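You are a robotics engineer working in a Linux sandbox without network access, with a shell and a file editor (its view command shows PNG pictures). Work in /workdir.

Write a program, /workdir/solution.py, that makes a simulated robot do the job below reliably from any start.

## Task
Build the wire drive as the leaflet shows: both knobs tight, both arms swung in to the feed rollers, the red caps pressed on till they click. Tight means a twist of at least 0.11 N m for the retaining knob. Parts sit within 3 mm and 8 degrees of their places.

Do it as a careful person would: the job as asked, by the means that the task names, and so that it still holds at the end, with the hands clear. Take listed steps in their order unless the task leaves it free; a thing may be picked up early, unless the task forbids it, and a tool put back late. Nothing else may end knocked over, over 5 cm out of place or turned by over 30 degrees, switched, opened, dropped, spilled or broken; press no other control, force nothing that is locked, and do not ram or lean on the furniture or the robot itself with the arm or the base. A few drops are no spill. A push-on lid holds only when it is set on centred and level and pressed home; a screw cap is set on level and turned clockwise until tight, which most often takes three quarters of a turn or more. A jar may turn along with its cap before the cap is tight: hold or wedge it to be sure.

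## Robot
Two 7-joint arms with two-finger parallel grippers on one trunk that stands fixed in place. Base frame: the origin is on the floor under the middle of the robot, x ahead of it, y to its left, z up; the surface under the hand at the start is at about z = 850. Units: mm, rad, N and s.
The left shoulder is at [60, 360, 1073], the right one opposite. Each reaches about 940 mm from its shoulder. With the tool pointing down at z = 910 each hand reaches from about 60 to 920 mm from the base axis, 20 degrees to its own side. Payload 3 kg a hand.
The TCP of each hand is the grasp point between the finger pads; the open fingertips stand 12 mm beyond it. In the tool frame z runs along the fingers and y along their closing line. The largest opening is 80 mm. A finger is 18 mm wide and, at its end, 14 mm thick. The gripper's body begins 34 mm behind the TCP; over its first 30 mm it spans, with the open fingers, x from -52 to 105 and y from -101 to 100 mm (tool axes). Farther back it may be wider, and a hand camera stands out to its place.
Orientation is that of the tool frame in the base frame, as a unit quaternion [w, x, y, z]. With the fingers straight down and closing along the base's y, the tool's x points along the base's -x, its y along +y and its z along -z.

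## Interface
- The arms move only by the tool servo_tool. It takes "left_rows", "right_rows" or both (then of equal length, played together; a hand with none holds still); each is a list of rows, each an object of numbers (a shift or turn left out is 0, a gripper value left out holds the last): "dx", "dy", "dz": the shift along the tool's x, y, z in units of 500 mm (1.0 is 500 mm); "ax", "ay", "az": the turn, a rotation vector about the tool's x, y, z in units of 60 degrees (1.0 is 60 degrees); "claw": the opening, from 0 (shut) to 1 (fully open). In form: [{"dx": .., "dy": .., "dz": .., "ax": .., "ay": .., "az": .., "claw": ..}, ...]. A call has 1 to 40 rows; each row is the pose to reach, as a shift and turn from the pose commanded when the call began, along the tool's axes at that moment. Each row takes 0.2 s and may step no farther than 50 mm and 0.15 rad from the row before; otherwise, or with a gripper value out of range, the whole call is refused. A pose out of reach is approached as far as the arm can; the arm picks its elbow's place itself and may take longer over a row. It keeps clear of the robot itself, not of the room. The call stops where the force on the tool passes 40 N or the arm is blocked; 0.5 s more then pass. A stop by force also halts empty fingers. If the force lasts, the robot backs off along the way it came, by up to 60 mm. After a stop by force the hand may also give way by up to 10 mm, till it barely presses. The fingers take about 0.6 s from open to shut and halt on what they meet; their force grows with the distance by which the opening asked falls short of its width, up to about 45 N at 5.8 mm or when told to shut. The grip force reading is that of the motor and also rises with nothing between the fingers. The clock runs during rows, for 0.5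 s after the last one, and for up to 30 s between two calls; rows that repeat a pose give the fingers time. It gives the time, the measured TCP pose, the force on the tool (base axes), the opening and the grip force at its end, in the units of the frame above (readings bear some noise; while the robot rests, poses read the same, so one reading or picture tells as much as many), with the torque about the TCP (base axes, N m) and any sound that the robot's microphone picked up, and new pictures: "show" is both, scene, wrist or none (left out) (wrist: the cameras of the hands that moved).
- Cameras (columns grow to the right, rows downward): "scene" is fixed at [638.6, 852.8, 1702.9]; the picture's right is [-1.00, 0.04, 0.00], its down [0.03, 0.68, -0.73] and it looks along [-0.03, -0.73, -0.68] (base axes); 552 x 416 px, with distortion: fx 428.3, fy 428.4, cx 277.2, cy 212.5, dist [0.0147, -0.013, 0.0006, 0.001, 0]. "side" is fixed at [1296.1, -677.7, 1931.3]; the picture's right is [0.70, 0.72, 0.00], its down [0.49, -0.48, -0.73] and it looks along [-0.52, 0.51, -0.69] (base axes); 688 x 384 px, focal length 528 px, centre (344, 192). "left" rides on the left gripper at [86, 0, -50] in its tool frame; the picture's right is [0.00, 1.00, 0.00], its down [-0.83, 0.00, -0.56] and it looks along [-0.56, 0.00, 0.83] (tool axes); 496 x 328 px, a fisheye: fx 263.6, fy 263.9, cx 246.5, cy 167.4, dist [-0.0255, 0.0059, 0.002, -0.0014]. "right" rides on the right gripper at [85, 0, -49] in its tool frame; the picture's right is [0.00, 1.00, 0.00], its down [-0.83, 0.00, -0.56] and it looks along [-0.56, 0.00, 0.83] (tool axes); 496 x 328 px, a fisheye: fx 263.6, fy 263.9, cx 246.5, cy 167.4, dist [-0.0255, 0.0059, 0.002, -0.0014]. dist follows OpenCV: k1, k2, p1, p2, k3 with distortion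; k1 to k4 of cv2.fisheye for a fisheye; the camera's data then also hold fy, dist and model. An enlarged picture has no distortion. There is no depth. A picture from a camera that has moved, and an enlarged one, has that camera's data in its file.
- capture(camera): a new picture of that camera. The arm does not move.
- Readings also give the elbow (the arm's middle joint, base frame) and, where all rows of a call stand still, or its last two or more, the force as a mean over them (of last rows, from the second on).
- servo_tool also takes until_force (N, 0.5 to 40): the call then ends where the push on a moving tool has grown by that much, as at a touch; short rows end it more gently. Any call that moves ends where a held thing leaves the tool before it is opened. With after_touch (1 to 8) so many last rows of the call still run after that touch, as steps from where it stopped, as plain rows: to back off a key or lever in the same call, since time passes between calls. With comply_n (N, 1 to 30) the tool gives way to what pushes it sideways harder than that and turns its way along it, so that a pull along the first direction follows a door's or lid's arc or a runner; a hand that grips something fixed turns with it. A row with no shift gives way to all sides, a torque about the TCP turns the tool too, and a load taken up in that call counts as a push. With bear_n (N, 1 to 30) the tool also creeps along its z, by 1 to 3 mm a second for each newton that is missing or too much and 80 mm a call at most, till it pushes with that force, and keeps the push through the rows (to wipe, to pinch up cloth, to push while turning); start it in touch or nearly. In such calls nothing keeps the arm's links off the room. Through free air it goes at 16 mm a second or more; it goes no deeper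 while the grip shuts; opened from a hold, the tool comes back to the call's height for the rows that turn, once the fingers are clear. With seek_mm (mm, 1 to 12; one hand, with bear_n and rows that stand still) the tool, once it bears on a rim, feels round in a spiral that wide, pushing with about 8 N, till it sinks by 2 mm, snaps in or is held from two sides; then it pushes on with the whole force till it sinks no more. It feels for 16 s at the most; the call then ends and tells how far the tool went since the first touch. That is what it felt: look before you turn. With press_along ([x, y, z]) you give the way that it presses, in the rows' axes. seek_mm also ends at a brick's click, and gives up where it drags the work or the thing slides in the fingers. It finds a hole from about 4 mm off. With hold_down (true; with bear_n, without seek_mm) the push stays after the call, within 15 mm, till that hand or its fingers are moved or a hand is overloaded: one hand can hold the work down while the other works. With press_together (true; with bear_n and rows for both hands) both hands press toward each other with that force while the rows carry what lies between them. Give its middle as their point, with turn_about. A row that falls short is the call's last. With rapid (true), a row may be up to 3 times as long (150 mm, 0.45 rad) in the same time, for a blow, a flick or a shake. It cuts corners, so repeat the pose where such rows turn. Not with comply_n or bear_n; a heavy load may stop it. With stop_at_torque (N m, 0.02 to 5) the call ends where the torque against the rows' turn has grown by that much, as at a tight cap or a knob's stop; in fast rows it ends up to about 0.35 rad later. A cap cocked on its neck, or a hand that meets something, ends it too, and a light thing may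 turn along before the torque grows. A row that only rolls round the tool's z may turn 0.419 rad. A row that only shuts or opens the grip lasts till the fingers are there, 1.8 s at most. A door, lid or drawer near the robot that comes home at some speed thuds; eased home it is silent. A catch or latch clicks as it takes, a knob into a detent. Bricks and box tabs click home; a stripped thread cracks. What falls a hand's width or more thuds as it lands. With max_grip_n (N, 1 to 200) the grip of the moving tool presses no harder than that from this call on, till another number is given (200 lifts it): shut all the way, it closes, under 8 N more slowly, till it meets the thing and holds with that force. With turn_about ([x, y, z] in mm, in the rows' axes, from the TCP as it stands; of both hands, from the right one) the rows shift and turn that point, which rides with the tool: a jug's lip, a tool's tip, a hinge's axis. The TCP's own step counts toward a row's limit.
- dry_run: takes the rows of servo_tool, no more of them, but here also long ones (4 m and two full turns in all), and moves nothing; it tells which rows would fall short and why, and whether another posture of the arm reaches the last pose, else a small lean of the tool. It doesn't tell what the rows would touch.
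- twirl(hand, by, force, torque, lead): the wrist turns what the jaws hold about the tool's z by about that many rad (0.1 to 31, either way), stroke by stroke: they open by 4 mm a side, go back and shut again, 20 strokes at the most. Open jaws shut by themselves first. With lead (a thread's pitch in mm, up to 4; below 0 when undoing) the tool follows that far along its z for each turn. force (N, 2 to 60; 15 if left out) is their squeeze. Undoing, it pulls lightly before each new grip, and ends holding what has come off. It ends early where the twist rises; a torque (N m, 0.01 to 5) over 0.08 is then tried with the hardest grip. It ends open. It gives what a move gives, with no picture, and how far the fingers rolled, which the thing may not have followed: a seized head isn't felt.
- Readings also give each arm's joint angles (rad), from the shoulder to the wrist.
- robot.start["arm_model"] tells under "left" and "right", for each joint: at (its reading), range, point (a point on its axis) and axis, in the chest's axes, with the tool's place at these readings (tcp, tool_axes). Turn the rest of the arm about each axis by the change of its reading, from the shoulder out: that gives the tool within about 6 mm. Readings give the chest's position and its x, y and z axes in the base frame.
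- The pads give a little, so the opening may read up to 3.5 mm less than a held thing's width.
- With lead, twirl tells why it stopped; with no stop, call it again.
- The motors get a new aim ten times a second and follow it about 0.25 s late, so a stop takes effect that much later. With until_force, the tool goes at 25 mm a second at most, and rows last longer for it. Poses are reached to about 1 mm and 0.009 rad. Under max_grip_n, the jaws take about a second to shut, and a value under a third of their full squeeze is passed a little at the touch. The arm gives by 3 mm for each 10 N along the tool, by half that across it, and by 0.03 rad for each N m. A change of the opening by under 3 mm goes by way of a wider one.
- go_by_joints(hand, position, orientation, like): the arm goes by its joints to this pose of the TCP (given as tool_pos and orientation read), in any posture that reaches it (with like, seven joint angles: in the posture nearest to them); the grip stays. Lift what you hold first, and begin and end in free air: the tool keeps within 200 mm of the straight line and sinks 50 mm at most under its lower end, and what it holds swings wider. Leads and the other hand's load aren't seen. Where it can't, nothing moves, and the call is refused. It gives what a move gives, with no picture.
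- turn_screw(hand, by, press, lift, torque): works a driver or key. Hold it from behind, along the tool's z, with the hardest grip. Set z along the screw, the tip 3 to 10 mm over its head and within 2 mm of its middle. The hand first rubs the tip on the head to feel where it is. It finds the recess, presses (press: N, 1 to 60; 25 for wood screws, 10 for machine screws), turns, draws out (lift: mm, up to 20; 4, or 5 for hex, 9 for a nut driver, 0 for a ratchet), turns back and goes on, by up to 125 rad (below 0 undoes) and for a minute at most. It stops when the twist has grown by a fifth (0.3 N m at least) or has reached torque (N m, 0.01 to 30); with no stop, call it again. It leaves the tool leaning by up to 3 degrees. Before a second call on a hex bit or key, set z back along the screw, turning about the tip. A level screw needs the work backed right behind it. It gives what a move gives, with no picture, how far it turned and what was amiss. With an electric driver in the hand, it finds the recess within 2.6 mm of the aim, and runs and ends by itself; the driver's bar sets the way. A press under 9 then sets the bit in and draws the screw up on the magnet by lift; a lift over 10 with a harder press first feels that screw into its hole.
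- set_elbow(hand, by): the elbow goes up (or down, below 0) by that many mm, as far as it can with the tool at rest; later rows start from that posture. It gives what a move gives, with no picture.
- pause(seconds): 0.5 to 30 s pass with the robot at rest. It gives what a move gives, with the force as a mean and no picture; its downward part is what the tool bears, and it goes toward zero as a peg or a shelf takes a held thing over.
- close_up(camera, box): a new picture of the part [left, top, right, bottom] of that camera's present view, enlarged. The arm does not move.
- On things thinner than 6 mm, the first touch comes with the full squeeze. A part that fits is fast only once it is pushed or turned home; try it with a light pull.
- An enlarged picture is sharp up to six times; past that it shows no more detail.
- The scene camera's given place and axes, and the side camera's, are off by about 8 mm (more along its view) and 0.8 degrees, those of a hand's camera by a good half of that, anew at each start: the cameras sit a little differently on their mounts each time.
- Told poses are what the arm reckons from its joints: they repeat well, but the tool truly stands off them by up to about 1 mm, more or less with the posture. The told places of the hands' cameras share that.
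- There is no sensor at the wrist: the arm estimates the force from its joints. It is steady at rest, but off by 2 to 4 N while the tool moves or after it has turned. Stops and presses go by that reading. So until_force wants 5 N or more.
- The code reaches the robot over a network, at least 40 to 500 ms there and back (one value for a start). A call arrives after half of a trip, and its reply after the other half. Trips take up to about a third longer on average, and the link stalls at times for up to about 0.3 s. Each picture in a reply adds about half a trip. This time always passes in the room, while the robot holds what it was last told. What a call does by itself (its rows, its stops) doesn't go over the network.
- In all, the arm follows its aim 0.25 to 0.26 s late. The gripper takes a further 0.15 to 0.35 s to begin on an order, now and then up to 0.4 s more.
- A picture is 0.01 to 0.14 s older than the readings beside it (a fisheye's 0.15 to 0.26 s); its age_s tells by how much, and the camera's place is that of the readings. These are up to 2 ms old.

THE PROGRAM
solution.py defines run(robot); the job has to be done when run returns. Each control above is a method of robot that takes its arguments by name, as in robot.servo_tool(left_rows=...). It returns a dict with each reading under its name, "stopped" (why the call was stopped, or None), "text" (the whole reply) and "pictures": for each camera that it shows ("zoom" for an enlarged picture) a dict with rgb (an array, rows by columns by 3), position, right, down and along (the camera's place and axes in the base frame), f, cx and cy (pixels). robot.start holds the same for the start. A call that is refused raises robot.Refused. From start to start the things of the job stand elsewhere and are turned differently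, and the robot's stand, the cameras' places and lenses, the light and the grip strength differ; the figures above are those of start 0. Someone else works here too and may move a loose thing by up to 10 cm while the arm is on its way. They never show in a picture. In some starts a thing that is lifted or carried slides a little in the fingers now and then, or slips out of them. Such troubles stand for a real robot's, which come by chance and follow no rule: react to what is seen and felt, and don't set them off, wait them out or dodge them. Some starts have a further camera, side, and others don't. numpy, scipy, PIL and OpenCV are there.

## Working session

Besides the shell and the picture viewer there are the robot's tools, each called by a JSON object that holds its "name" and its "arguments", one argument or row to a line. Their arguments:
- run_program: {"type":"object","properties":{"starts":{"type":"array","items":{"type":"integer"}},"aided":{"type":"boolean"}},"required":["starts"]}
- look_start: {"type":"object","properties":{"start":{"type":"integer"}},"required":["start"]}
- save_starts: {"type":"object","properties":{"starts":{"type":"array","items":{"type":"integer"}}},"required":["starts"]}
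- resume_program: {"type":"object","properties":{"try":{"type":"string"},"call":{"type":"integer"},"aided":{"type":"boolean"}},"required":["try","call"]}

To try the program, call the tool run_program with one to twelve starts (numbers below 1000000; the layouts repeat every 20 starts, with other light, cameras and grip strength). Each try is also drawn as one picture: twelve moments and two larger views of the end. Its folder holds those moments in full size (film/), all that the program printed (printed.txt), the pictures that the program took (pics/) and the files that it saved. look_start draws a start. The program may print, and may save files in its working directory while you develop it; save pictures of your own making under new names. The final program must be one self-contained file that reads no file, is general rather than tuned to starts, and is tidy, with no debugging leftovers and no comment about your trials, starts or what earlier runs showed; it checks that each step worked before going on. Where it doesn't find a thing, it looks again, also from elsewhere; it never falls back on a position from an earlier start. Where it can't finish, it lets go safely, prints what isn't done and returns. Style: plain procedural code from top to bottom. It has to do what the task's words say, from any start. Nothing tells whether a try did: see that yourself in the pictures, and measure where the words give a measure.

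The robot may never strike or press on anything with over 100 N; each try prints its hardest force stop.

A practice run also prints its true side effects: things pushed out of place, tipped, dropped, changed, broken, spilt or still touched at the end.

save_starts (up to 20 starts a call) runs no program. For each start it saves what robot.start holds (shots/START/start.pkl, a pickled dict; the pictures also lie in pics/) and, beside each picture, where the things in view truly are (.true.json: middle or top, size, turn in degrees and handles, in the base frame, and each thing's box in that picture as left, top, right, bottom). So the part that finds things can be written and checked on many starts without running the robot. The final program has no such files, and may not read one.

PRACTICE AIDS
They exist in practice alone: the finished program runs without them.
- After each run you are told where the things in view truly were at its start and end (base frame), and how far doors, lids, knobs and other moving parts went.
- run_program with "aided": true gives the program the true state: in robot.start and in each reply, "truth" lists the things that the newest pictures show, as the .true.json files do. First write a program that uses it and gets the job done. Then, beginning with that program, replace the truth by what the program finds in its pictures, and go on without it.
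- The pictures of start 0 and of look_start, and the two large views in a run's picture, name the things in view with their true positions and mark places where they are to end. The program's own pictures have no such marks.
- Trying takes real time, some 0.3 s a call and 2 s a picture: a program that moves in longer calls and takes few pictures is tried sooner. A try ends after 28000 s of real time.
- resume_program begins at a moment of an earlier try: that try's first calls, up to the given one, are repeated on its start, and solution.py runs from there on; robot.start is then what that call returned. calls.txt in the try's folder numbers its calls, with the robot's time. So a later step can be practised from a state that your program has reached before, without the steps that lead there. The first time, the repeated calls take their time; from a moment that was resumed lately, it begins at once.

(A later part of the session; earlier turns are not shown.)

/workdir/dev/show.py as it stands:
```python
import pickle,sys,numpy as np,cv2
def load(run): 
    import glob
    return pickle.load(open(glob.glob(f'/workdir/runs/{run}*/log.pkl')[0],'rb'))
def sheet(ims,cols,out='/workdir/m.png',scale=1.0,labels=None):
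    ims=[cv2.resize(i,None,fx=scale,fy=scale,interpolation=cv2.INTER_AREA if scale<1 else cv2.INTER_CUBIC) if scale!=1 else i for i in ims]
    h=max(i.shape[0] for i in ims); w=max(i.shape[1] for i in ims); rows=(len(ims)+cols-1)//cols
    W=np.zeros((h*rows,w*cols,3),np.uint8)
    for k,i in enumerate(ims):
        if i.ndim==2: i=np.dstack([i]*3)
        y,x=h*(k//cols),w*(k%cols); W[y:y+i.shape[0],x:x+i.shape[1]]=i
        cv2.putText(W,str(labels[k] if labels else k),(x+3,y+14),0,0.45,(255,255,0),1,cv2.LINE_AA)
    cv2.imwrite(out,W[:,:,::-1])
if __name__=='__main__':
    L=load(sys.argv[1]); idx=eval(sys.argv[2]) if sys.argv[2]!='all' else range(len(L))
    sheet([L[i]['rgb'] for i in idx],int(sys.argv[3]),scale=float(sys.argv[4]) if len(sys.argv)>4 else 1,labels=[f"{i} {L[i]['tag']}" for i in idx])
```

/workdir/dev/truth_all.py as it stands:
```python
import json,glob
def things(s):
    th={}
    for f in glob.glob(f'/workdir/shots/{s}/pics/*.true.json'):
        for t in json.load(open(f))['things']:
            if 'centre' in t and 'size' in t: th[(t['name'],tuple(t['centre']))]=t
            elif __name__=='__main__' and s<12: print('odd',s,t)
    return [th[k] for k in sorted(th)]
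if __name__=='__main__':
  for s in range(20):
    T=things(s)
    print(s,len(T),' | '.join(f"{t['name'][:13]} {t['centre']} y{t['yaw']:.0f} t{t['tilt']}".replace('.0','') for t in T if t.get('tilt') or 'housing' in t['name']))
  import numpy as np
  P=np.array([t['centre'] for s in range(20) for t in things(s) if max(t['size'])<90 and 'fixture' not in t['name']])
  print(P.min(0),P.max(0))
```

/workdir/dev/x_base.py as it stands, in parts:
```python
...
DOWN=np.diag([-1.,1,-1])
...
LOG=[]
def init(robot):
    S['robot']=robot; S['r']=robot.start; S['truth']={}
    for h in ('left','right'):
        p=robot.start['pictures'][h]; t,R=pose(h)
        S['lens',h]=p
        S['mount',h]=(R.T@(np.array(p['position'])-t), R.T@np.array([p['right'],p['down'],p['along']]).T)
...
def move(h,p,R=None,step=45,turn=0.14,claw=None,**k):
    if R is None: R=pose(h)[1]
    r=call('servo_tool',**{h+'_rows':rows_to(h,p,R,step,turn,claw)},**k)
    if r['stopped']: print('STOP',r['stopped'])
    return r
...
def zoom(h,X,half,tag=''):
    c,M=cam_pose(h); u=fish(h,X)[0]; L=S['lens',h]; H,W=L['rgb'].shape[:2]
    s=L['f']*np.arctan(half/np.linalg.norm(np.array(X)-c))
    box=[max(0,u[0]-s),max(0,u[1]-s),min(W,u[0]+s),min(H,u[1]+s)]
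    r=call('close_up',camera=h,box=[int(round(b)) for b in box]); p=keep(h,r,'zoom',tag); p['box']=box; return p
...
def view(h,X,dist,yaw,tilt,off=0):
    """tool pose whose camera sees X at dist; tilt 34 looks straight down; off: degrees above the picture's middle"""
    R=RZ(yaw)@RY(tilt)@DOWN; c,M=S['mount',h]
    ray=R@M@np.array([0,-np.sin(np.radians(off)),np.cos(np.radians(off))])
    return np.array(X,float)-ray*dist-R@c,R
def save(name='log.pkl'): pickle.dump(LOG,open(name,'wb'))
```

View /workdir/m1.png

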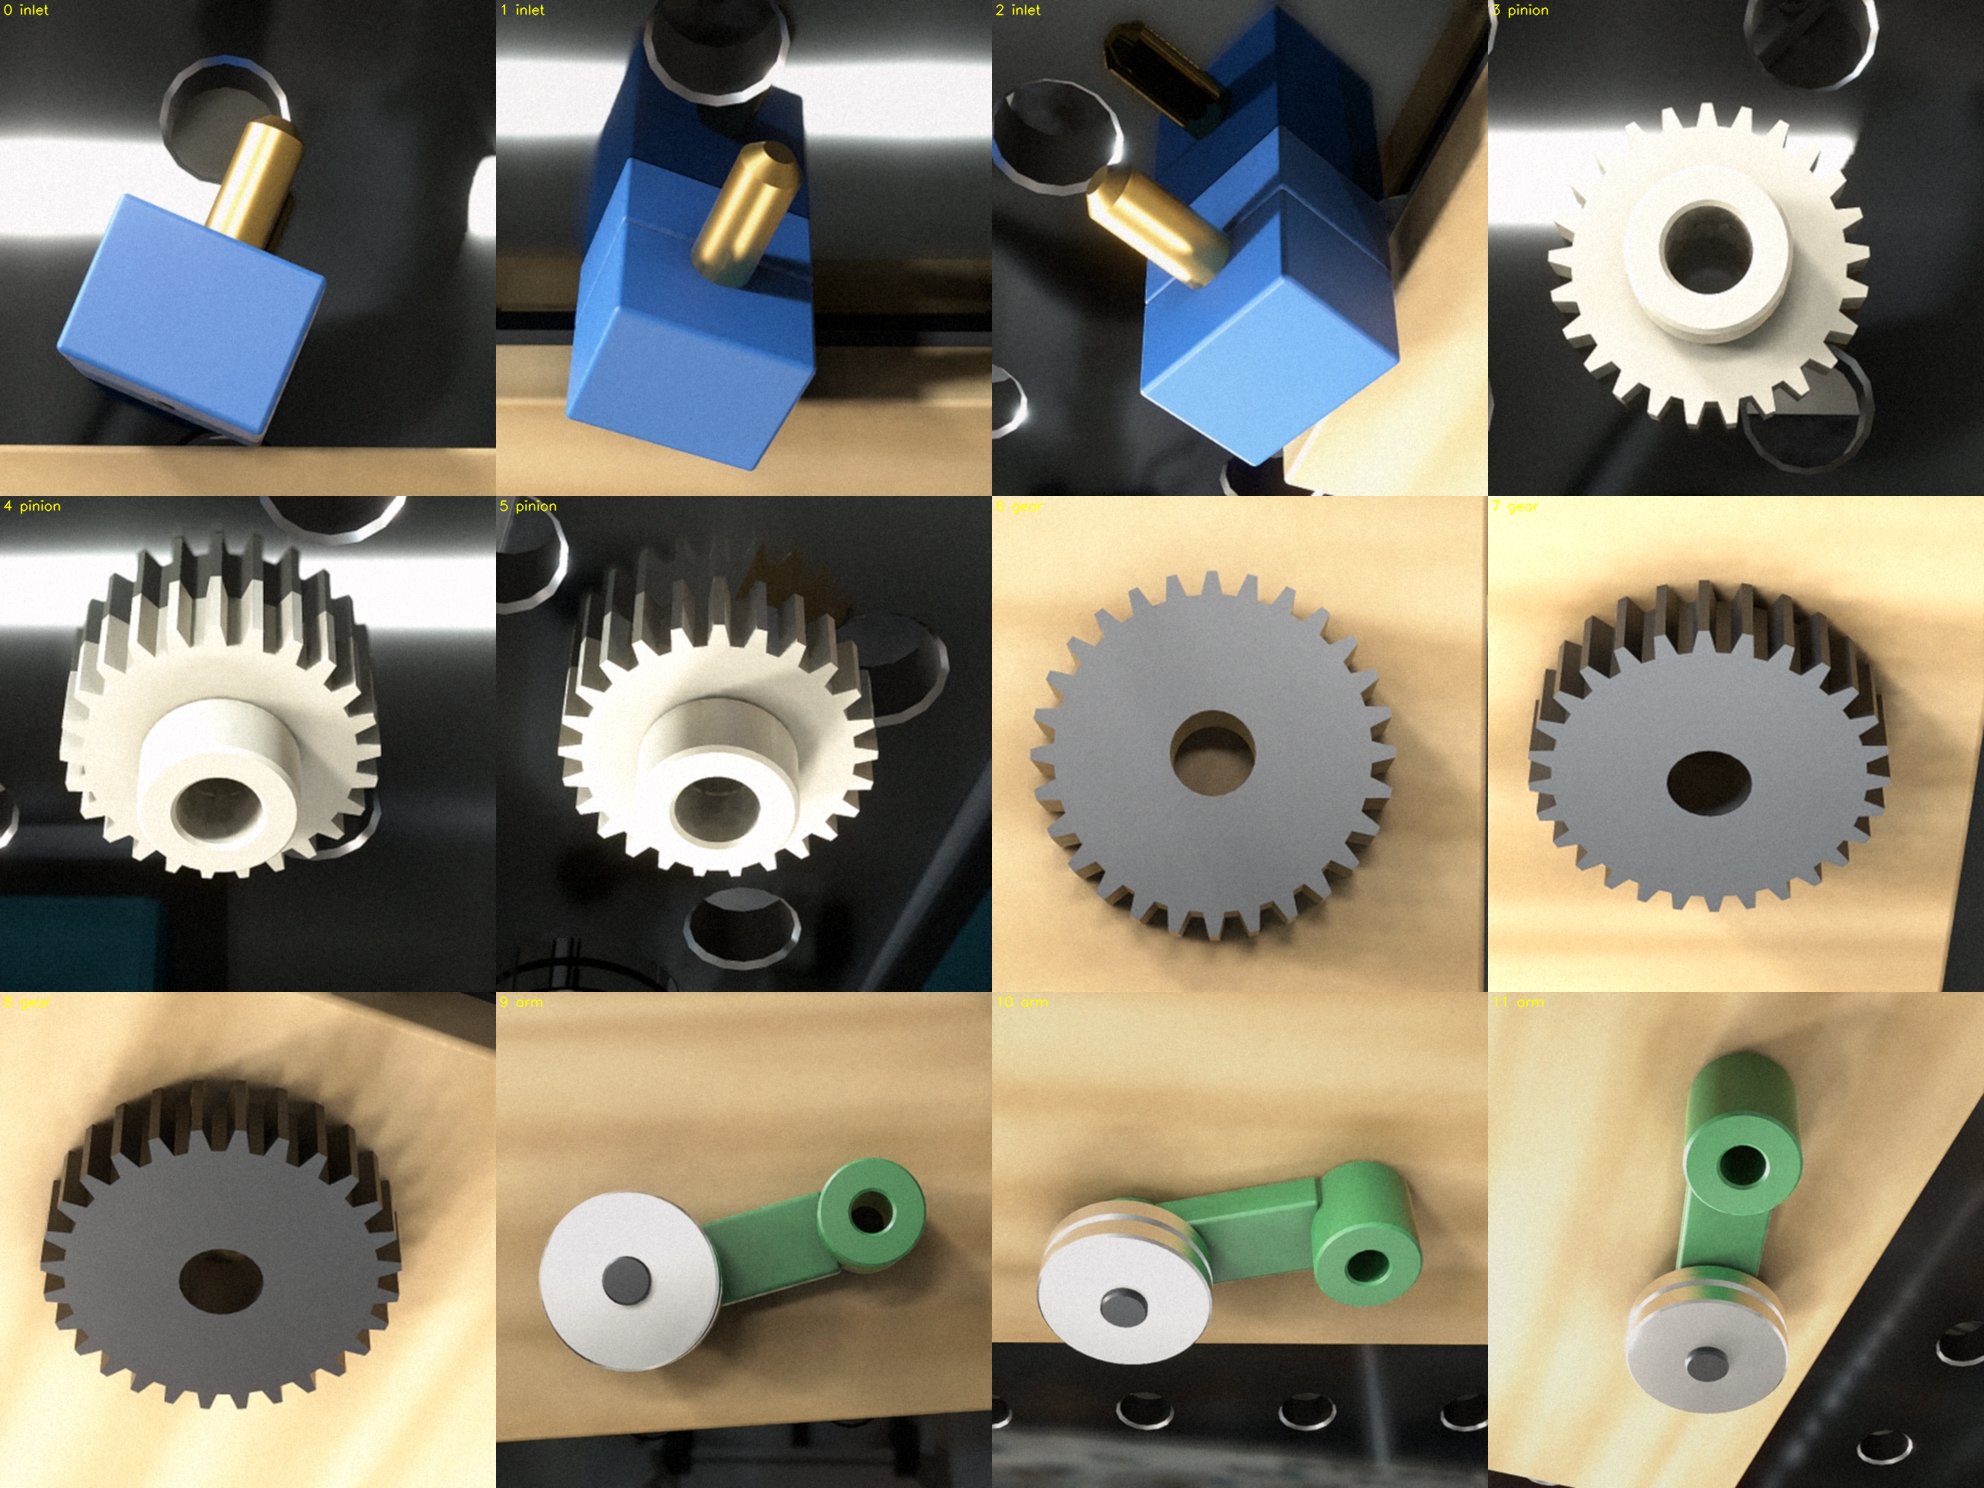

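View /workdir/m2.png

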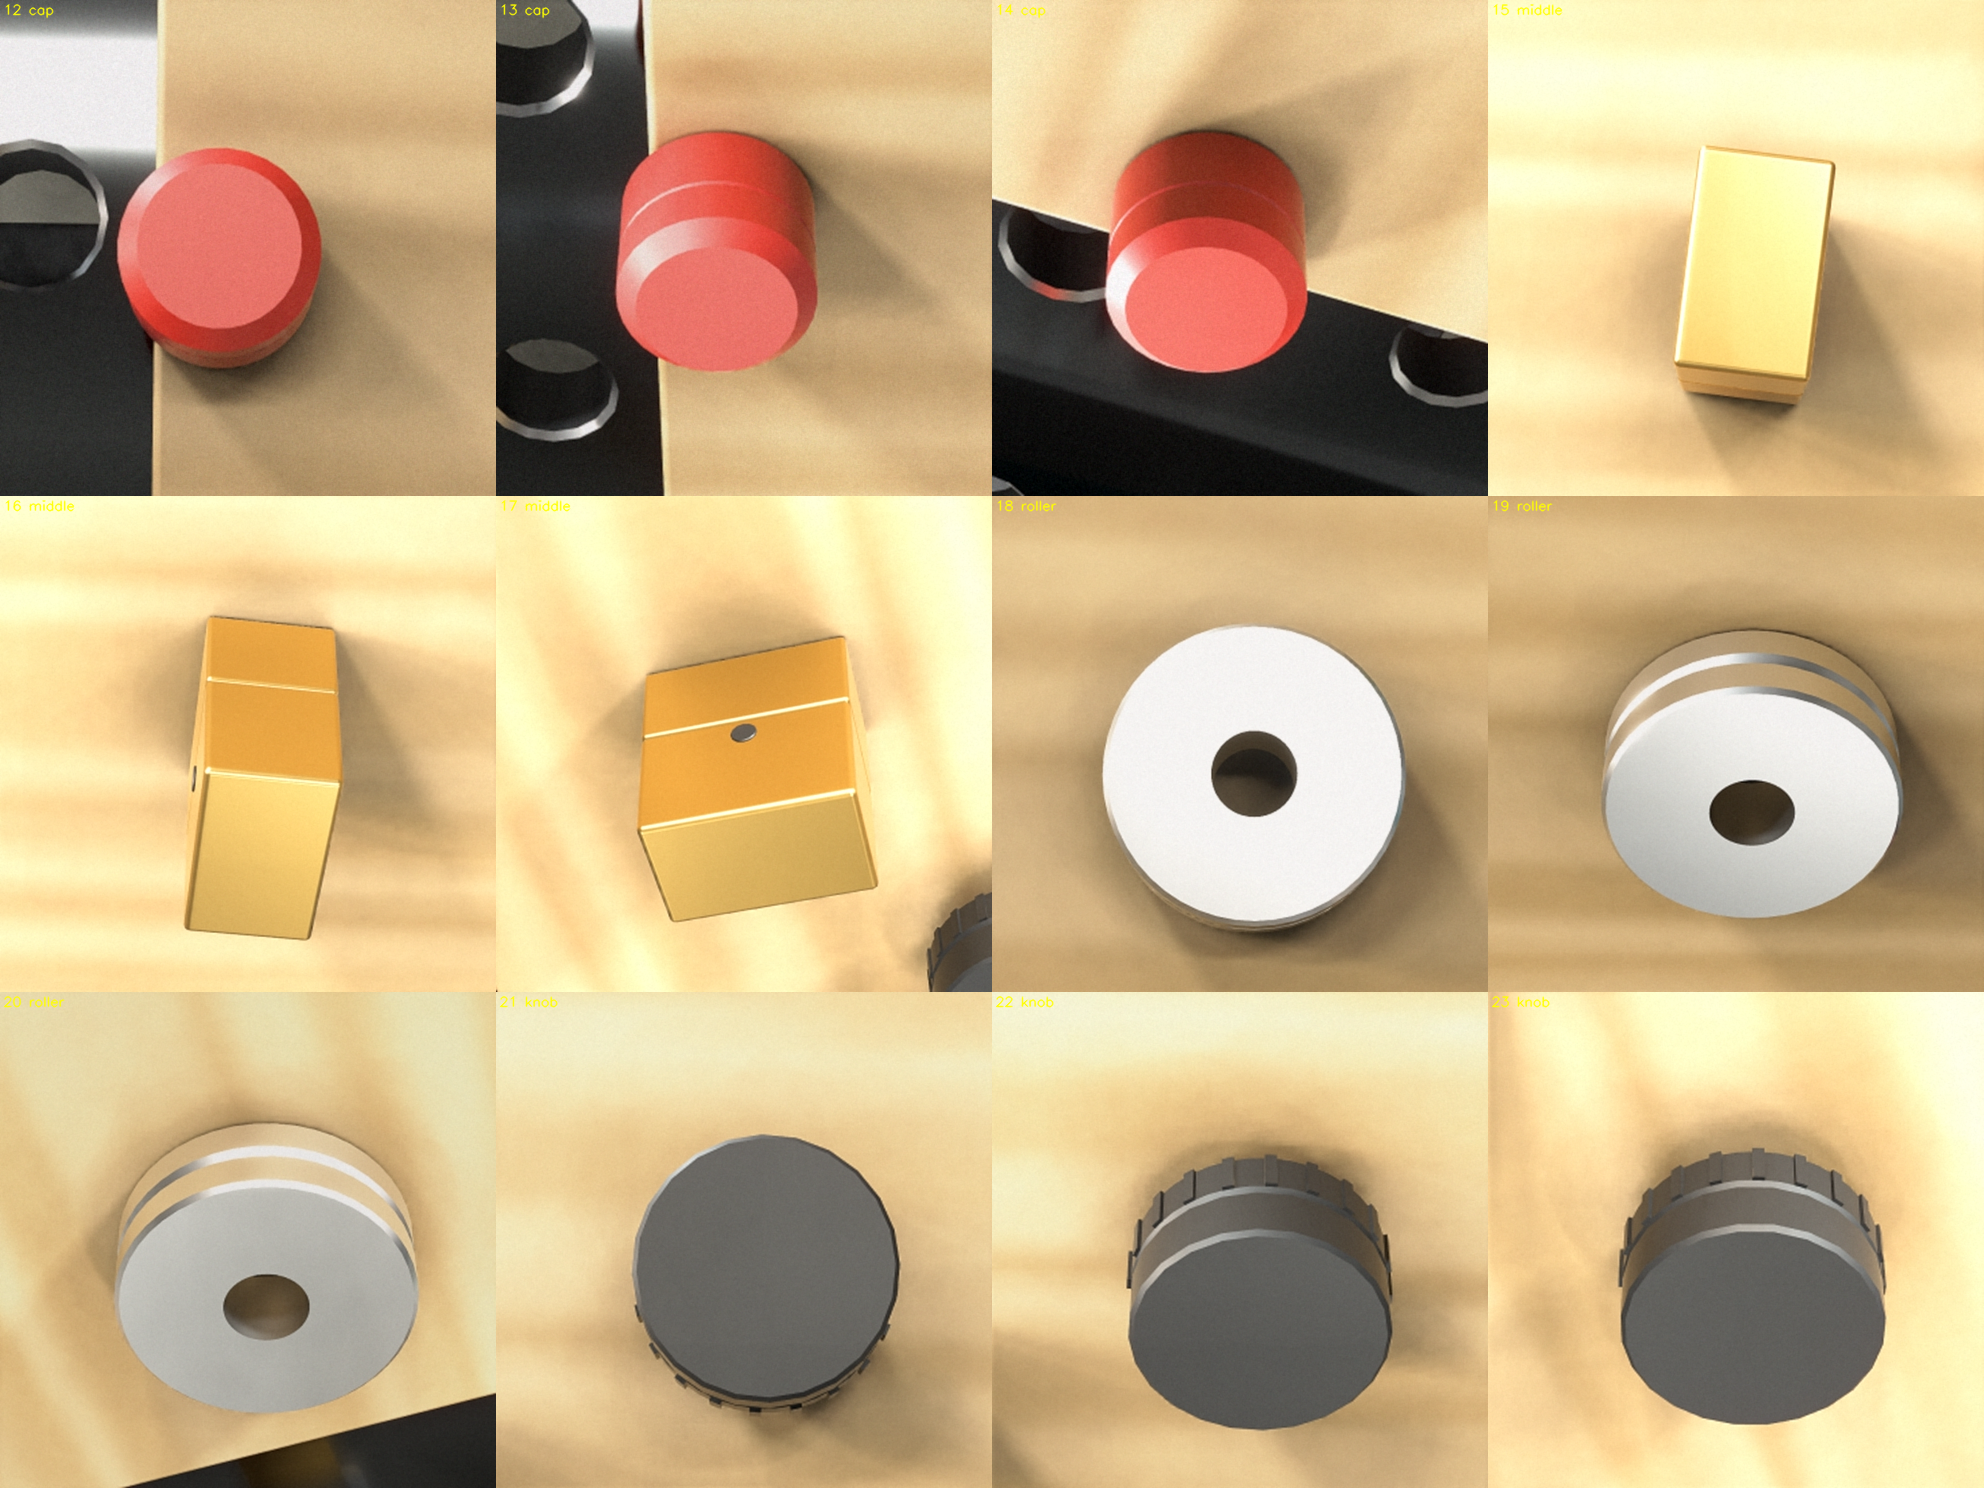

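View /workdir/m.png

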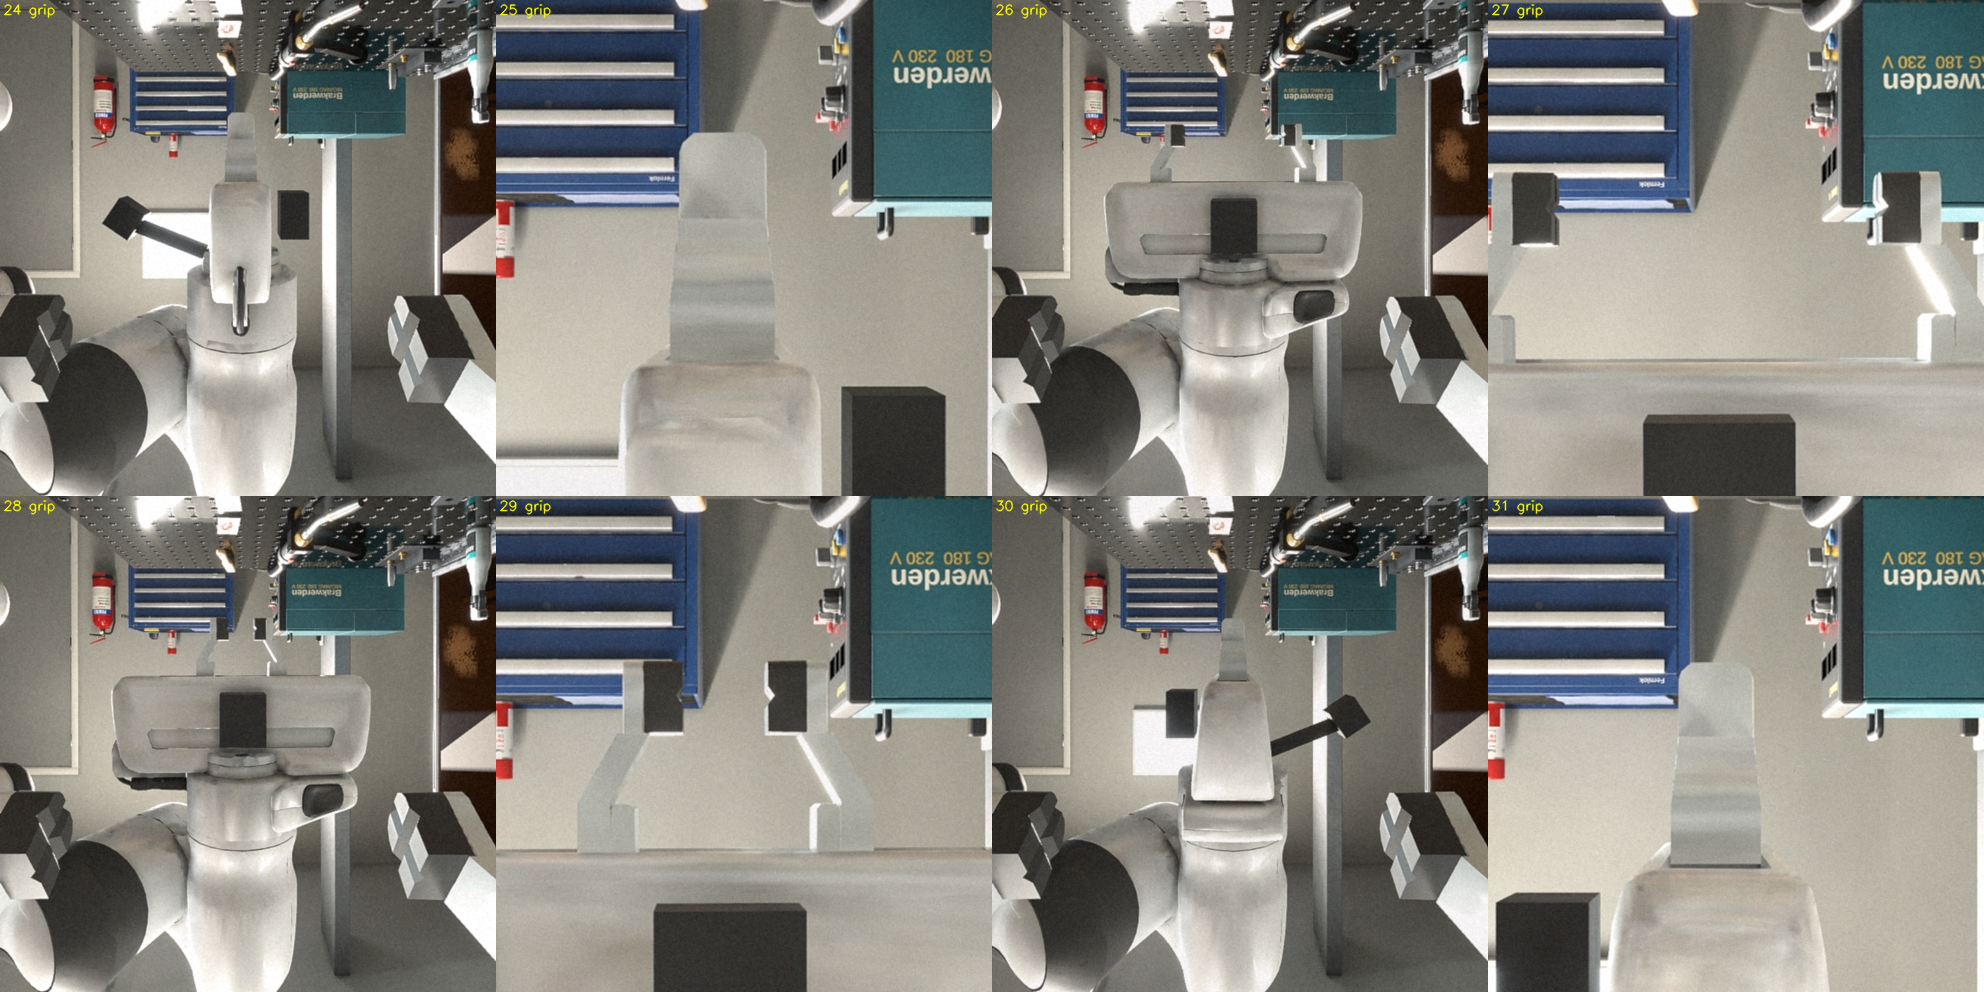

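```bash
cd /workdir; cat > dev/a.py <<'E'
import sys; sys.path.insert(0,'dev')
from truth_all import things
import numpy as np,pickle,collections
rel=collections.defaultdict(list)
for s in range(20):
    T=things(s); st=pickle.load(open(f'shots/{s}/start.pkl','rb'))
    H=[t for t in T if 'housing' in t['name']]
    print(s,st['left_tool_pos'],st['right_tool_pos'],st['left_orientation'],st['chest position'],list(st['pictures']),st['pictures']['left']['rgb'].shape,round(st['pictures']['left']['f']),st['pictures']['left'].get('model'),H[0]['centre'] if H else None)
    if not H: continue
    for t in T: rel[t['name']].append(np.r_[np.array(t['centre'])-[*H[0]['centre'][:2],0],t['size'],t['yaw']])
for k,v in rel.items():
    v=np.array(v); print(k,len(v),v.min(0),v.max(0))
E
python3 dev/a.py
```

```text
0 [507.0, 194.8, 1173.4] [597.7, -276.5, 1188.4] [0.0, 0.0, 1.0, 0.0] [0.0, 0.0, 1073.2] ['scene', 'right', 'left', 'side'] (328, 496, 3) 264 fisheye [575.0, 10.0, 890.0]
1 [532.8, 12.5, 1112.9] [438.5, -328.0, 1208.3] [0.0, 0.0, 1.0, 0.0] [-0.1, 0.1, 1073.2] ['scene', 'right', 'left', 'side'] (328, 496, 3) 264 fisheye [575.0, -90.0, 890.0]
2 [511.1, 152.2, 1154.8] [493.4, -282.3, 1152.1] [0.0, 0.0, 1.0, 0.0] [-0.0, 0.0, 1073.1] ['scene', 'right', 'left', 'side'] (328, 496, 3) 264 fisheye [625.0, -40.0, 890.0]
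3 [535.2, 165.1, 1199.5] [527.8, -300.4, 1178.1] [0.001, -0.001, 1.0, 0.001] [0.1, 0.0, 1072.9] ['scene', 'right', 'left', 'side'] (328, 496, 3) 264 fisheye [625.0, 10.0, 890.0]
4 [542.3, 341.4, 1156.2] [642.4, -247.3, 1110.3] [0.0, 0.0, 1.0, 0.0] [0.2, -0.2, 1073.0] ['scene', 'right', 'left', 'side'] (328, 496, 3) 264 fisheye None
5 [566.1, 296.2, 1203.4] [634.5, -233.9, 1171.1] [0.001, 0.0, 1.0, 0.0] [0.0, -0.1, 1073.1] ['scene', 'right', 'left', 'side'] (328, 496, 3) 264 fisheye [675.0, 10.0, 890.0]
6 [498.6, 237.3, 1154.8] [484.4, -213.0, 1160.3] [0.0, 0.0, 1.0, 0.0] [-0.1, 0.2, 1073.0] ['scene', 'right', 'left', 'side'] (328, 496, 3) 264 fisheye [675.0, 10.0, 890.0]
7 [542.7, 195.6, 1195.5] [477.4, -259.9, 1113.6] [0.0, -0.001, 1.0, 0.0] [0.1, 0.1, 1072.9] ['scene', 'right', 'left', 'side'] (328, 496, 3) 264 fisheye [625.0, 10.0, 890.0]
8 [516.4, 247.6, 1145.6] [527.2, -230.9, 1127.8] [0.0, 0.0, 1.0, 0.0] [-0.2, 0.1, 1073.2] ['scene', 'right', 'left', 'side'] (328, 496, 3) 264 fisheye [675.0, 60.0, 890.0]
9 [527.5, 191.7, 1140.6] [502.8, -343.5, 1182.1] [0.0, 0.0, 1.0, 0.0] [-0.2, 0.0, 1072.8] ['scene', 'right', 'left', 'side'] (328, 496, 3) 264 fisheye [675.0, -40.0, 890.0]
10 [480.0, 214.7, 1209.8] [603.8, -314.2, 1156.8] [0.0, 0.0, 1.0, 0.001] [0.2, -0.0, 1073.0] ['scene', 'right', 'left', 'side'] (328, 496, 3) 264 fisheye [675.0, -40.0, 890.0]
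11 [418.1, 579.4, 1149.1] [589.2, -352.3, 1116.0] [0.001, -0.001, 1.0, 0.0] [-0.0, 0.0, 1072.9] ['scene', 'right', 'left', 'side'] (328, 496, 3) 264 fisheye None
12 [533.0, 286.7, 1122.1] [502.5, -191.0, 1127.9] [-0.001, 0.0, 1.0, 0.0] [0.0, 0.0, 1073.0] ['scene', 'right', 'left', 'side'] (328, 496, 3) 264 fisheye [675.0, 110.0, 890.0]
13 [611.6, 244.9, 1213.6] [497.9, -234.1, 1187.5] [0.0, -0.001, 1.0, -0.001] [-0.1, 0.2, 1073.0] ['scene', 'right', 'left', 'side'] (328, 496, 3) 264 fisheye [625.0, 10.0, 890.0]
14 [636.3, 134.0, 1202.4] [508.6, -306.4, 1130.1] [0.0, 0.0, 1.0, 0.0] [-0.1, 0.1, 1072.9] ['scene', 'right', 'left', 'side'] (328, 496, 3) 264 fisheye [675.0, -90.0, 890.0]
15 [553.4, 406.5, 1152.2] [529.3, -191.7, 1182.5] [0.0, 0.0, 1.0, -0.001] [0.1, 0.1, 1073.0] ['scene', 'right', 'left', 'side'] (328, 496, 3) 264 fisheye None
16 [549.5, 224.6, 1188.7] [496.8, -206.7, 1160.8] [0.0, 0.0, 1.0, 0.0] [-0.0, -0.1, 1072.8] ['scene', 'right', 'left', 'side'] (328, 496, 3) 264 fisheye [575.0, 10.0, 890.0]
17 [636.7, 249.2, 1216.8] [566.2, -298.9, 1142.6] [0.0, 0.0, 1.0, 0.0] [-0.1, -0.1, 1073.0] ['scene', 'right', 'left', 'side'] (328, 496, 3) 264 fisheye None
18 [534.1, 207.0, 1132.9] [531.3, -244.7, 1177.8] [0.0, 0.0, 1.0, 0.0] [0.0, 0.0, 1073.0] ['scene', 'right', 'left', 'side'] (328, 496, 3) 264 fisheye [675.0, -40.0, 890.0]
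19 [575.1, 309.7, 1179.8] [611.7, -232.2, 1197.8] [0.0, -0.001, 1.0, 0.0] [-0.1, 0.1, 1073.0] ['scene', 'right', 'left', 'side'] (328, 496, 3) 264 fisheye [575.0, 60.0, 890.0]
drive pinion 16 [-142.   -9.  860.   37.   37.   20. -161.] [ 75. 409. 876.  37.  37.  20. 165.]
feed roller 32 [-140. -428.  856.   37.   37.   12. -173.] [ 37.  51. 872.  37.  37.  12. 149.]
gear board 16 [-44. 296. 858. 200. 260.  16. -94.] [ 28. 329. 858. 200. 260.  16. -74.]
gear wheel 32 [-145.   26.  855.   41.   41.   10. -174.] [ 93. 428. 871.  41.  41.  10. 172.]
inlet wire guide 16 [-178.  135.  863.   38.   26.   30. -176.] [ 79. 432. 881.  38.  26.  30. 157.]
middle wire guide 16 [-172. -444.  858.   16.   26.   30. -178.] [ 87. -21. 881.  16.  26.  30. 161.]
pivot cap 32 [-177. -426.  858.   20.   20.   16. -180.] [ 94. 423. 874.  20.  20.  16. 174.]
pressure arm 32 [-144. -433.  862.   81.   37.   24. -158.] [ 95. 439. 878.  81.  37.  24. 169.]
retaining knob 32 [-171. -456.  859.   28.   28.   18. -176.] [ 95. -75. 875.  28.  28.  18. 177.]
roller board 15 [ -44. -331.  858.  200.  260.   16.  -95.] [  25. -291.  858.  200.  260.   16.  -90.]
wire drive housing 16 [  0.   0. 890. 254. 166.  81. -90.] [  0.   0. 890. 254. 166.  81. -90.]
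knurled fixture pin 1 [225.  40. 859.  23.  23.  48. -90.] [225.  40. 859.  23.  23.  48. -90.]
```

```bash
cd /workdir; cat dev/x_base.py > solution.py; cat >> solution.py <<'E'
HALF={'inlet':28,'drive':28,'gear':30,'press':50,'pivot':22,'middl':28,'feed ':28,'retai':24}
def note(p,T):
    for t in p['truth'] or []:
        if 'size' in t and 'centre' in t:
            if not any(u['name']==t['name'] and np.linalg.norm(np.subtract(u['centre'],t['centre']))<3 for u in T): T.append(t)
def run(robot):
    init(robot); T=[]
    park={'left':[420,380,1200],'right':[420,-380,1200]}
    move('right',park['right'],DOWN)
    for h,s in (('left',1),('right',-1)):
        for x,y in ((470,470),(470,280),(470,90),(690,90),(690,280),(690,470)):
            X=np.array([x,y*s,860.]); p,R=view(h,X,330,0,34,0)
            move(h,p,R); note(zoom(h,X+[-15,0,0],185,'survey'),T)
        H=[t for t in T if 'housing' in t['name']][0]; H=np.array([*H['centre'][:2],900.])
        for yaw,tilt,d,off in [(0,34,250,3),(0,0,230,8),(-70*s,15,270,8),(50*s,15,270,8)]:
            p,R=view(h,H,d,yaw,tilt,off); move(h,p,R); note(zoom(h,H,145,'H'),T)
        for t in list(T):
            k=t['name'][:5].strip() if t['name'].startswith('gear w') else t['name'][:5]
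            if k not in HALF or 'board' in t['name'] or (t['centre'][1]-H[1])*s<0 or t.get('done'): continue
            t['done']=True; X=np.array(t['centre'],float)
            for tilt,d in ((30,210),(-5,200)):
                p,R=view(h,X,d,0,tilt,6); move(h,p,R)
                q=zoom(h,X,HALF[k]+10,t['name']); q['thing']=t; note(q,T)
        move(h,park[h],DOWN)
    LOG.append({'things':T,'rgb':robot.start['pictures']['scene']['rgb'],'tag':'things','start':robot.start})
    save()
E
```

```text
(no output)
```

{"name": "run_program", "arguments": {
  "starts": [21,26,31,32],
  "aided": true
}}

```text
start 21: the program ran to its end; ended at 102 s after 95 calls; force stops 0; side effects: none; picture: runs/006_start21/film.png
truly, at the start (base frame, mm): middle wire guide middle [581.0, -258.0, 865.0], turned 102.0 degrees; inlet wire guide middle [534.0, 307.0, 881.0], turned 103.0 degrees; drive pinion middle [472.0, 319.0, 869.0], turned -1.0 degrees; gear wheel middle [433.0, 19.0, 855.0], turned -29.0 degrees; feed roller middle [451.0, -159.0, 856.0], turned 49.0 degrees; pressure arm middle [638.0, 303.0, 878.0], turned 125.0 degrees; gear wheel middle [451.0, 228.0, 868.0], turned 19.0 degrees; feed roller middle [599.0, -496.0, 872.0], turned 149.0 degrees; pressure arm middle [665.0, -411.0, 878.0], turned -44.0 degrees; retaining knob middle [546.0, -430.0, 875.0], turned -90.0 degrees; pivot cap middle [611.0, 73.0, 858.0], turned -45.0 degrees; retaining knob middle [574.0, -366.0, 875.0], turned 145.0 degrees; pivot cap middle [444.0, -423.0, 860.0], turned -89.0 degrees; roller board middle [586.0, -400.0, 858.0], turned -91.0 degrees; wire drive housing middle [575.0, -90.0, 890.0], turned -90.0 degrees; gear board middle [589.0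, 236.0, 858.0], turned -74.0 degrees
truly, at the end (base frame, mm): middle wire guide middle [581.0, -258.0, 865.0], turned 102.0 degrees; inlet wire guide middle [534.0, 307.0, 881.0], turned 103.0 degrees; drive pinion middle [472.0, 319.0, 869.0], turned -1.0 degrees; gear wheel middle [433.0, 19.0, 855.0], turned -29.0 degrees; feed roller middle [451.0, -159.0, 856.0], turned 49.0 degrees; pressure arm middle [638.0, 303.0, 878.0], turned 125.0 degrees; gear wheel middle [451.0, 228.0, 868.0], turned 19.0 degrees; feed roller middle [599.0, -496.0, 872.0], turned 149.0 degrees; pressure arm middle [665.0, -411.0, 878.0], turned -44.0 degrees; retaining knob middle [546.0, -430.0, 875.0], turned -90.0 degrees; pivot cap middle [611.0, 73.0, 858.0], turned -45.0 degrees; retaining knob middle [574.0, -366.0, 875.0], turned 145.0 degrees; pivot cap middle [444.0, -423.0, 860.0], turned -89.0 degrees; emergency stop knob middle [340.0, 534.0, 932.0], slid to 0.0 (shut 0.0, open 7.0); roller board middle [586.0, -400.0, 858.0], turned -91.0 degrees; gear board middle [589.0, 236.0, 858.0], turned -74.0 degrees
truly, parts that move: emergency stop knob slides from 0 (shut) to 7 (open) mm: 0 at the start, 0 to 0 on the way, 0 at the end; axis carriage slides from 0 (shut) to 1300 (open) mm: 0 at the start, 0 to 0 on the way, 0 at the end; axis far button slides from 0 (shut) to 4 (open) mm: -0 at the start, -0 to -0 on the way, -0 at the end

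start 26: the program ran to its end; ended at 100 s after 95 calls; force stops 0; side effects: none; picture: runs/006_start26/film.png
truly, at the start (base frame, mm): middle wire guide middle [503.0, -240.0, 863.0], turned -103.0 degrees; inlet wire guide middle [536.0, 145.0, 865.0], turned -145.0 degrees; drive pinion middle [543.0, 1.0, 860.0], turned -97.0 degrees; gear wheel middle [562.0, 226.0, 869.0], turned 83.0 degrees; feed roller middle [643.0, -409.0, 865.0], turned 105.0 degrees; pressure arm middle [634.0, 398.0, 878.0], turned -116.0 degrees; gear wheel middle [768.0, 327.0, 871.0], turned -48.0 degrees; feed roller middle [549.0, -147.0, 856.0], turned -57.0 degrees; pressure arm middle [661.0, -240.0, 878.0], turned 142.0 degrees; retaining knob middle [613.0, -161.0, 859.0], turned 31.0 degrees; pivot cap middle [768.0, 232.0, 858.0], turned 117.0 degrees; retaining knob middle [712.0, -439.0, 859.0], turned 28.0 degrees; pivot cap middle [725.0, -314.0, 874.0], turned 159.0 degrees; gear board middle [676.0, 339.0, 858.0], turned -86.0 degrees; wire drive housing middle [675.0, 10.0, 890.0], turned -90.0 degrees; roller board middle [675.0, -295.0, 858.0], turned -90.0 degrees
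truly, at the end (base frame, mm): middle wire guide middle [503.0, -240.0, 863.0], turned -103.0 degrees; inlet wire guide middle [536.0, 145.0, 865.0], turned -145.0 degrees; drive pinion middle [543.0, 1.0, 860.0], turned -97.0 degrees; gear wheel middle [562.0, 226.0, 869.0], turned 83.0 degrees; feed roller middle [643.0, -409.0, 865.0], turned 105.0 degrees; pressure arm middle [634.0, 398.0, 878.0], turned -116.0 degrees; gear wheel middle [768.0, 327.0, 871.0], turned -48.0 degrees; feed roller middle [549.0, -147.0, 856.0], turned -57.0 degrees; pressure arm middle [661.0, -240.0, 878.0], turned 142.0 degrees; retaining knob middle [613.0, -161.0, 859.0], turned 31.0 degrees; pivot cap middle [768.0, 232.0, 858.0], turned 117.0 degrees; retaining knob middle [712.0, -439.0, 859.0], turned 28.0 degrees; pivot cap middle [725.0, -314.0, 874.0], turned 159.0 degrees; emergency stop knob middle [440.0, 633.0, 932.0], slid to 0.0 (shut 0.0, open 7.0); gear board middle [676.0, 339.0, 858.0], turned -86.0 degrees; roller board middle [675.0, -295.0, 858.0], turned -90.0 degrees
truly, parts that move: emergency stop knob slides from 0 (shut) to 7 (open) mm: 0 at the start, 0 to 0 on the way, 0 at the end; axis home button slides from 0 (shut) to 4 (open) mm: -0 at the start, -0 to -0 on the way, -0 at the end; axis carriage slides from 0 (shut) to 1300 (open) mm: 0 at the start, 0 to 0 on the way, 0 at the end

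start 31: the program ran to its end; ended at 122 s after 95 calls; force stops 0; side effects: none; picture: runs/006_start31/film.png
truly, at the start (base frame, mm): middle wire guide middle [772.0, -531.0, 858.0], turned 146.0 degrees; inlet wire guide middle [655.0, 84.0, 863.0], turned 167.0 degrees; drive pinion middle [610.0, 94.0, 860.0], turned 126.0 degrees; gear wheel middle [700.0, 339.0, 855.0], turned 39.0 degrees; feed roller middle [553.0, -381.0, 872.0], turned -174.0 degrees; pressure arm middle [671.0, 188.0, 878.0], turned -174.0 degrees; gear wheel middle [555.0, 15.0, 855.0], turned 83.0 degrees; feed roller middle [705.0, -458.0, 872.0], turned 80.0 degrees; pressure arm middle [736.0, -277.0, 870.0], turned 24.0 degrees; retaining knob middle [544.0, -223.0, 859.0], turned 12.0 degrees; pivot cap middle [671.0, 239.0, 874.0], turned 119.0 degrees; retaining knob middle [520.0, -472.0, 864.0], turned 95.0 degrees; pivot cap middle [664.0, -343.0, 874.0], turned -72.0 degrees; gear board middle [681.0, 217.0, 858.0], turned -93.0 degrees; wire drive housing middle [675.0, -90.0, 890.0], turned -90.0 degrees; roller board middle [675.0, -395.0, 858.0], turned -90.0 degrees
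truly, at the end (base frame, mm): middle wire guide middle [772.0, -531.0, 858.0], turned 146.0 degrees; inlet wire guide middle [655.0, 84.0, 863.0], turned 167.0 degrees; drive pinion middle [610.0, 94.0, 860.0], turned 126.0 degrees; gear wheel middle [700.0, 339.0, 855.0], turned 39.0 degrees; feed roller middle [553.0, -381.0, 872.0], turned -174.0 degrees; pressure arm middle [671.0, 188.0, 878.0], turned -174.0 degrees; gear wheel middle [555.0, 15.0, 855.0], turned 83.0 degrees; feed roller middle [705.0, -458.0, 872.0], turned 80.0 degrees; pressure arm middle [736.0, -277.0, 870.0], turned 24.0 degrees; retaining knob middle [544.0, -223.0, 859.0], turned 12.0 degrees; pivot cap middle [671.0, 239.0, 874.0], turned 119.0 degrees; retaining knob middle [520.0, -472.0, 864.0], turned 95.0 degrees; pivot cap middle [664.0, -343.0, 874.0], turned -72.0 degrees; emergency stop knob middle [440.0, 533.0, 932.0], slid to 0.0 (shut 0.0, open 7.0); roller board middle [675.0, -395.0, 858.0], turned -90.0 degrees
truly, parts that move: emergency stop knob slides from 0 (shut) to 7 (open) mm: 0 at the start, 0 to 0 on the way, 0 at the end; axis far button slides from 0 (shut) to 4 (open) mm: -0 at the start, -0 to -0 on the way, -0 at the end; axis home button slides from 0 (shut) to 4 (open) mm: -0 at the start, -0 to -0 on the way, -0 at the end; axis carriage slides from 0 (shut) to 1300 (open) mm: 0 at the start, 0 to 0 on the way, 0 at the end

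start 32: the program ran to its end; ended at 120 s after 95 calls; force stops 0; side effects: none; picture: runs/006_start32/film.png
truly, at the start (base frame, mm): middle wire guide middle [640.0, -326.0, 858.0], turned 22.0 degrees; inlet wire guide middle [644.0, 308.0, 868.0], turned 101.0 degrees; drive pinion middle [712.0, 290.0, 860.0], turned -86.0 degrees; gear wheel middle [705.0, 537.0, 855.0], turned 100.0 degrees; feed roller middle [560.0, -89.0, 868.0], turned 138.0 degrees; pressure arm middle [673.0, 414.0, 878.0], turned 75.0 degrees; gear wheel middle [580.0, 523.0, 866.0], turned 104.0 degrees; feed roller middle [547.0, 53.0, 856.0], turned -138.0 degrees; pressure arm middle [760.0, -177.0, 878.0], turned 80.0 degrees; retaining knob middle [704.0, -50.0, 859.0], turned 144.0 degrees; pivot cap middle [769.0, 317.0, 874.0], turned -54.0 degrees; retaining knob middle [601.0, -175.0, 875.0], turned 25.0 degrees; pivot cap middle [739.0, -249.0, 874.0], turned 59.0 degrees; roller board middle [675.0, -195.0, 858.0], turned -90.0 degrees; steel test strip middle [630.0, -440.0, 853.0], turned -87.0 degrees; gear board middle [675.0, 415.0, 858.0], turned -90.0 degrees
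truly, at the end (base frame, mm): middle wire guide middle [640.0, -326.0, 858.0], turned 22.0 degrees; inlet wire guide middle [644.0, 308.0, 868.0], turned 101.0 degrees; drive pinion middle [712.0, 290.0, 860.0], turned -86.0 degrees; gear wheel middle [705.0, 537.0, 855.0], turned 100.0 degrees; feed roller middle [560.0, -89.0, 868.0], turned 138.0 degrees; pressure arm middle [673.0, 414.0, 878.0], turned 75.0 degrees; gear wheel middle [580.0, 523.0, 866.0], turned 104.0 degrees; feed roller middle [547.0, 53.0, 856.0], turned -138.0 degrees; pressure arm middle [760.0, -177.0, 878.0], turned 80.0 degrees; retaining knob middle [704.0, -50.0, 859.0], turned 144.0 degrees; pivot cap middle [769.0, 317.0, 874.0], turned -54.0 degrees; retaining knob middle [601.0, -175.0, 875.0], turned 25.0 degrees; pivot cap middle [739.0, -249.0, 874.0], turned 59.0 degrees; steel test strip middle [630.0, -440.0, 853.0], turned -87.0 degrees; gear board middle [675.0, 415.0, 858.0], turned -90.0 degrees; emergency stop knob middle [440.0, 733.0, 932.0], slid to 0.0 (shut 0.0, open 7.0)
truly, parts that move: emergency stop knob slides from 0 (shut) to 7 (open) mm: 0 at the start, 0 to 0 on the way, 0 at the end; axis carriage slides from 0 (shut) to 1300 (open) mm: 0 at the start, 0 to 0 on the way, 0 at the end; axis far button slides from 0 (shut) to 4 (open) mm: -0 at the start, -0 to -0 on the way, -0 at the end
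```

```bash
cd /workdir; ls runs
```

```text
002_start0
003_start0
004_start0
005_start0
006_start21
006_start26
006_start31
006_start32
```

```bash
cd /workdir; cat > dev/a.py <<'E'
import sys; sys.path.insert(0,'dev')
from show import *
def ortho(p,x0,x1,y0,y1,z,res):
    xs=np.arange(x0,x1,res); ys=np.arange(y0,y1,res)
    X=np.stack(np.broadcast_arrays(xs[:,None],ys[None],z),-1)
    v=(X-p['position'])@np.array([p['right'],p['down'],p['along']]).T
    u=(v[...,:2]/v[...,2:]*p['f']+[p['cx']-.5,p['cy']-.5]).astype(np.float32)
    ok=(u>0).all(-1)&(u<495).all(-1)&(v[...,1]/v[...,2]<0.38)
    return cv2.remap(p['rgb'],u[...,0],u[...,1],cv2.INTER_LINEAR),np.where(ok,v[...,2]/np.linalg.norm(v,axis=-1),0)
out=[]
for r in sys.argv[1:]:
    L=load(r); o=[ortho(p,280,840,-680,680,860,0.7) for p in L if p['tag']=='survey']
    k=np.argmax([a[1] for a in o],0); im=np.zeros_like(o[0][0])
    for i,a in enumerate(o): im[(k==i)&(a[1]>0)]=a[0][(k==i)&(a[1]>0)]
    out.append(im)
sheet(out,1)
E
python3 dev/a.py 006_start31 006_start32
```

```text
(no output)
```

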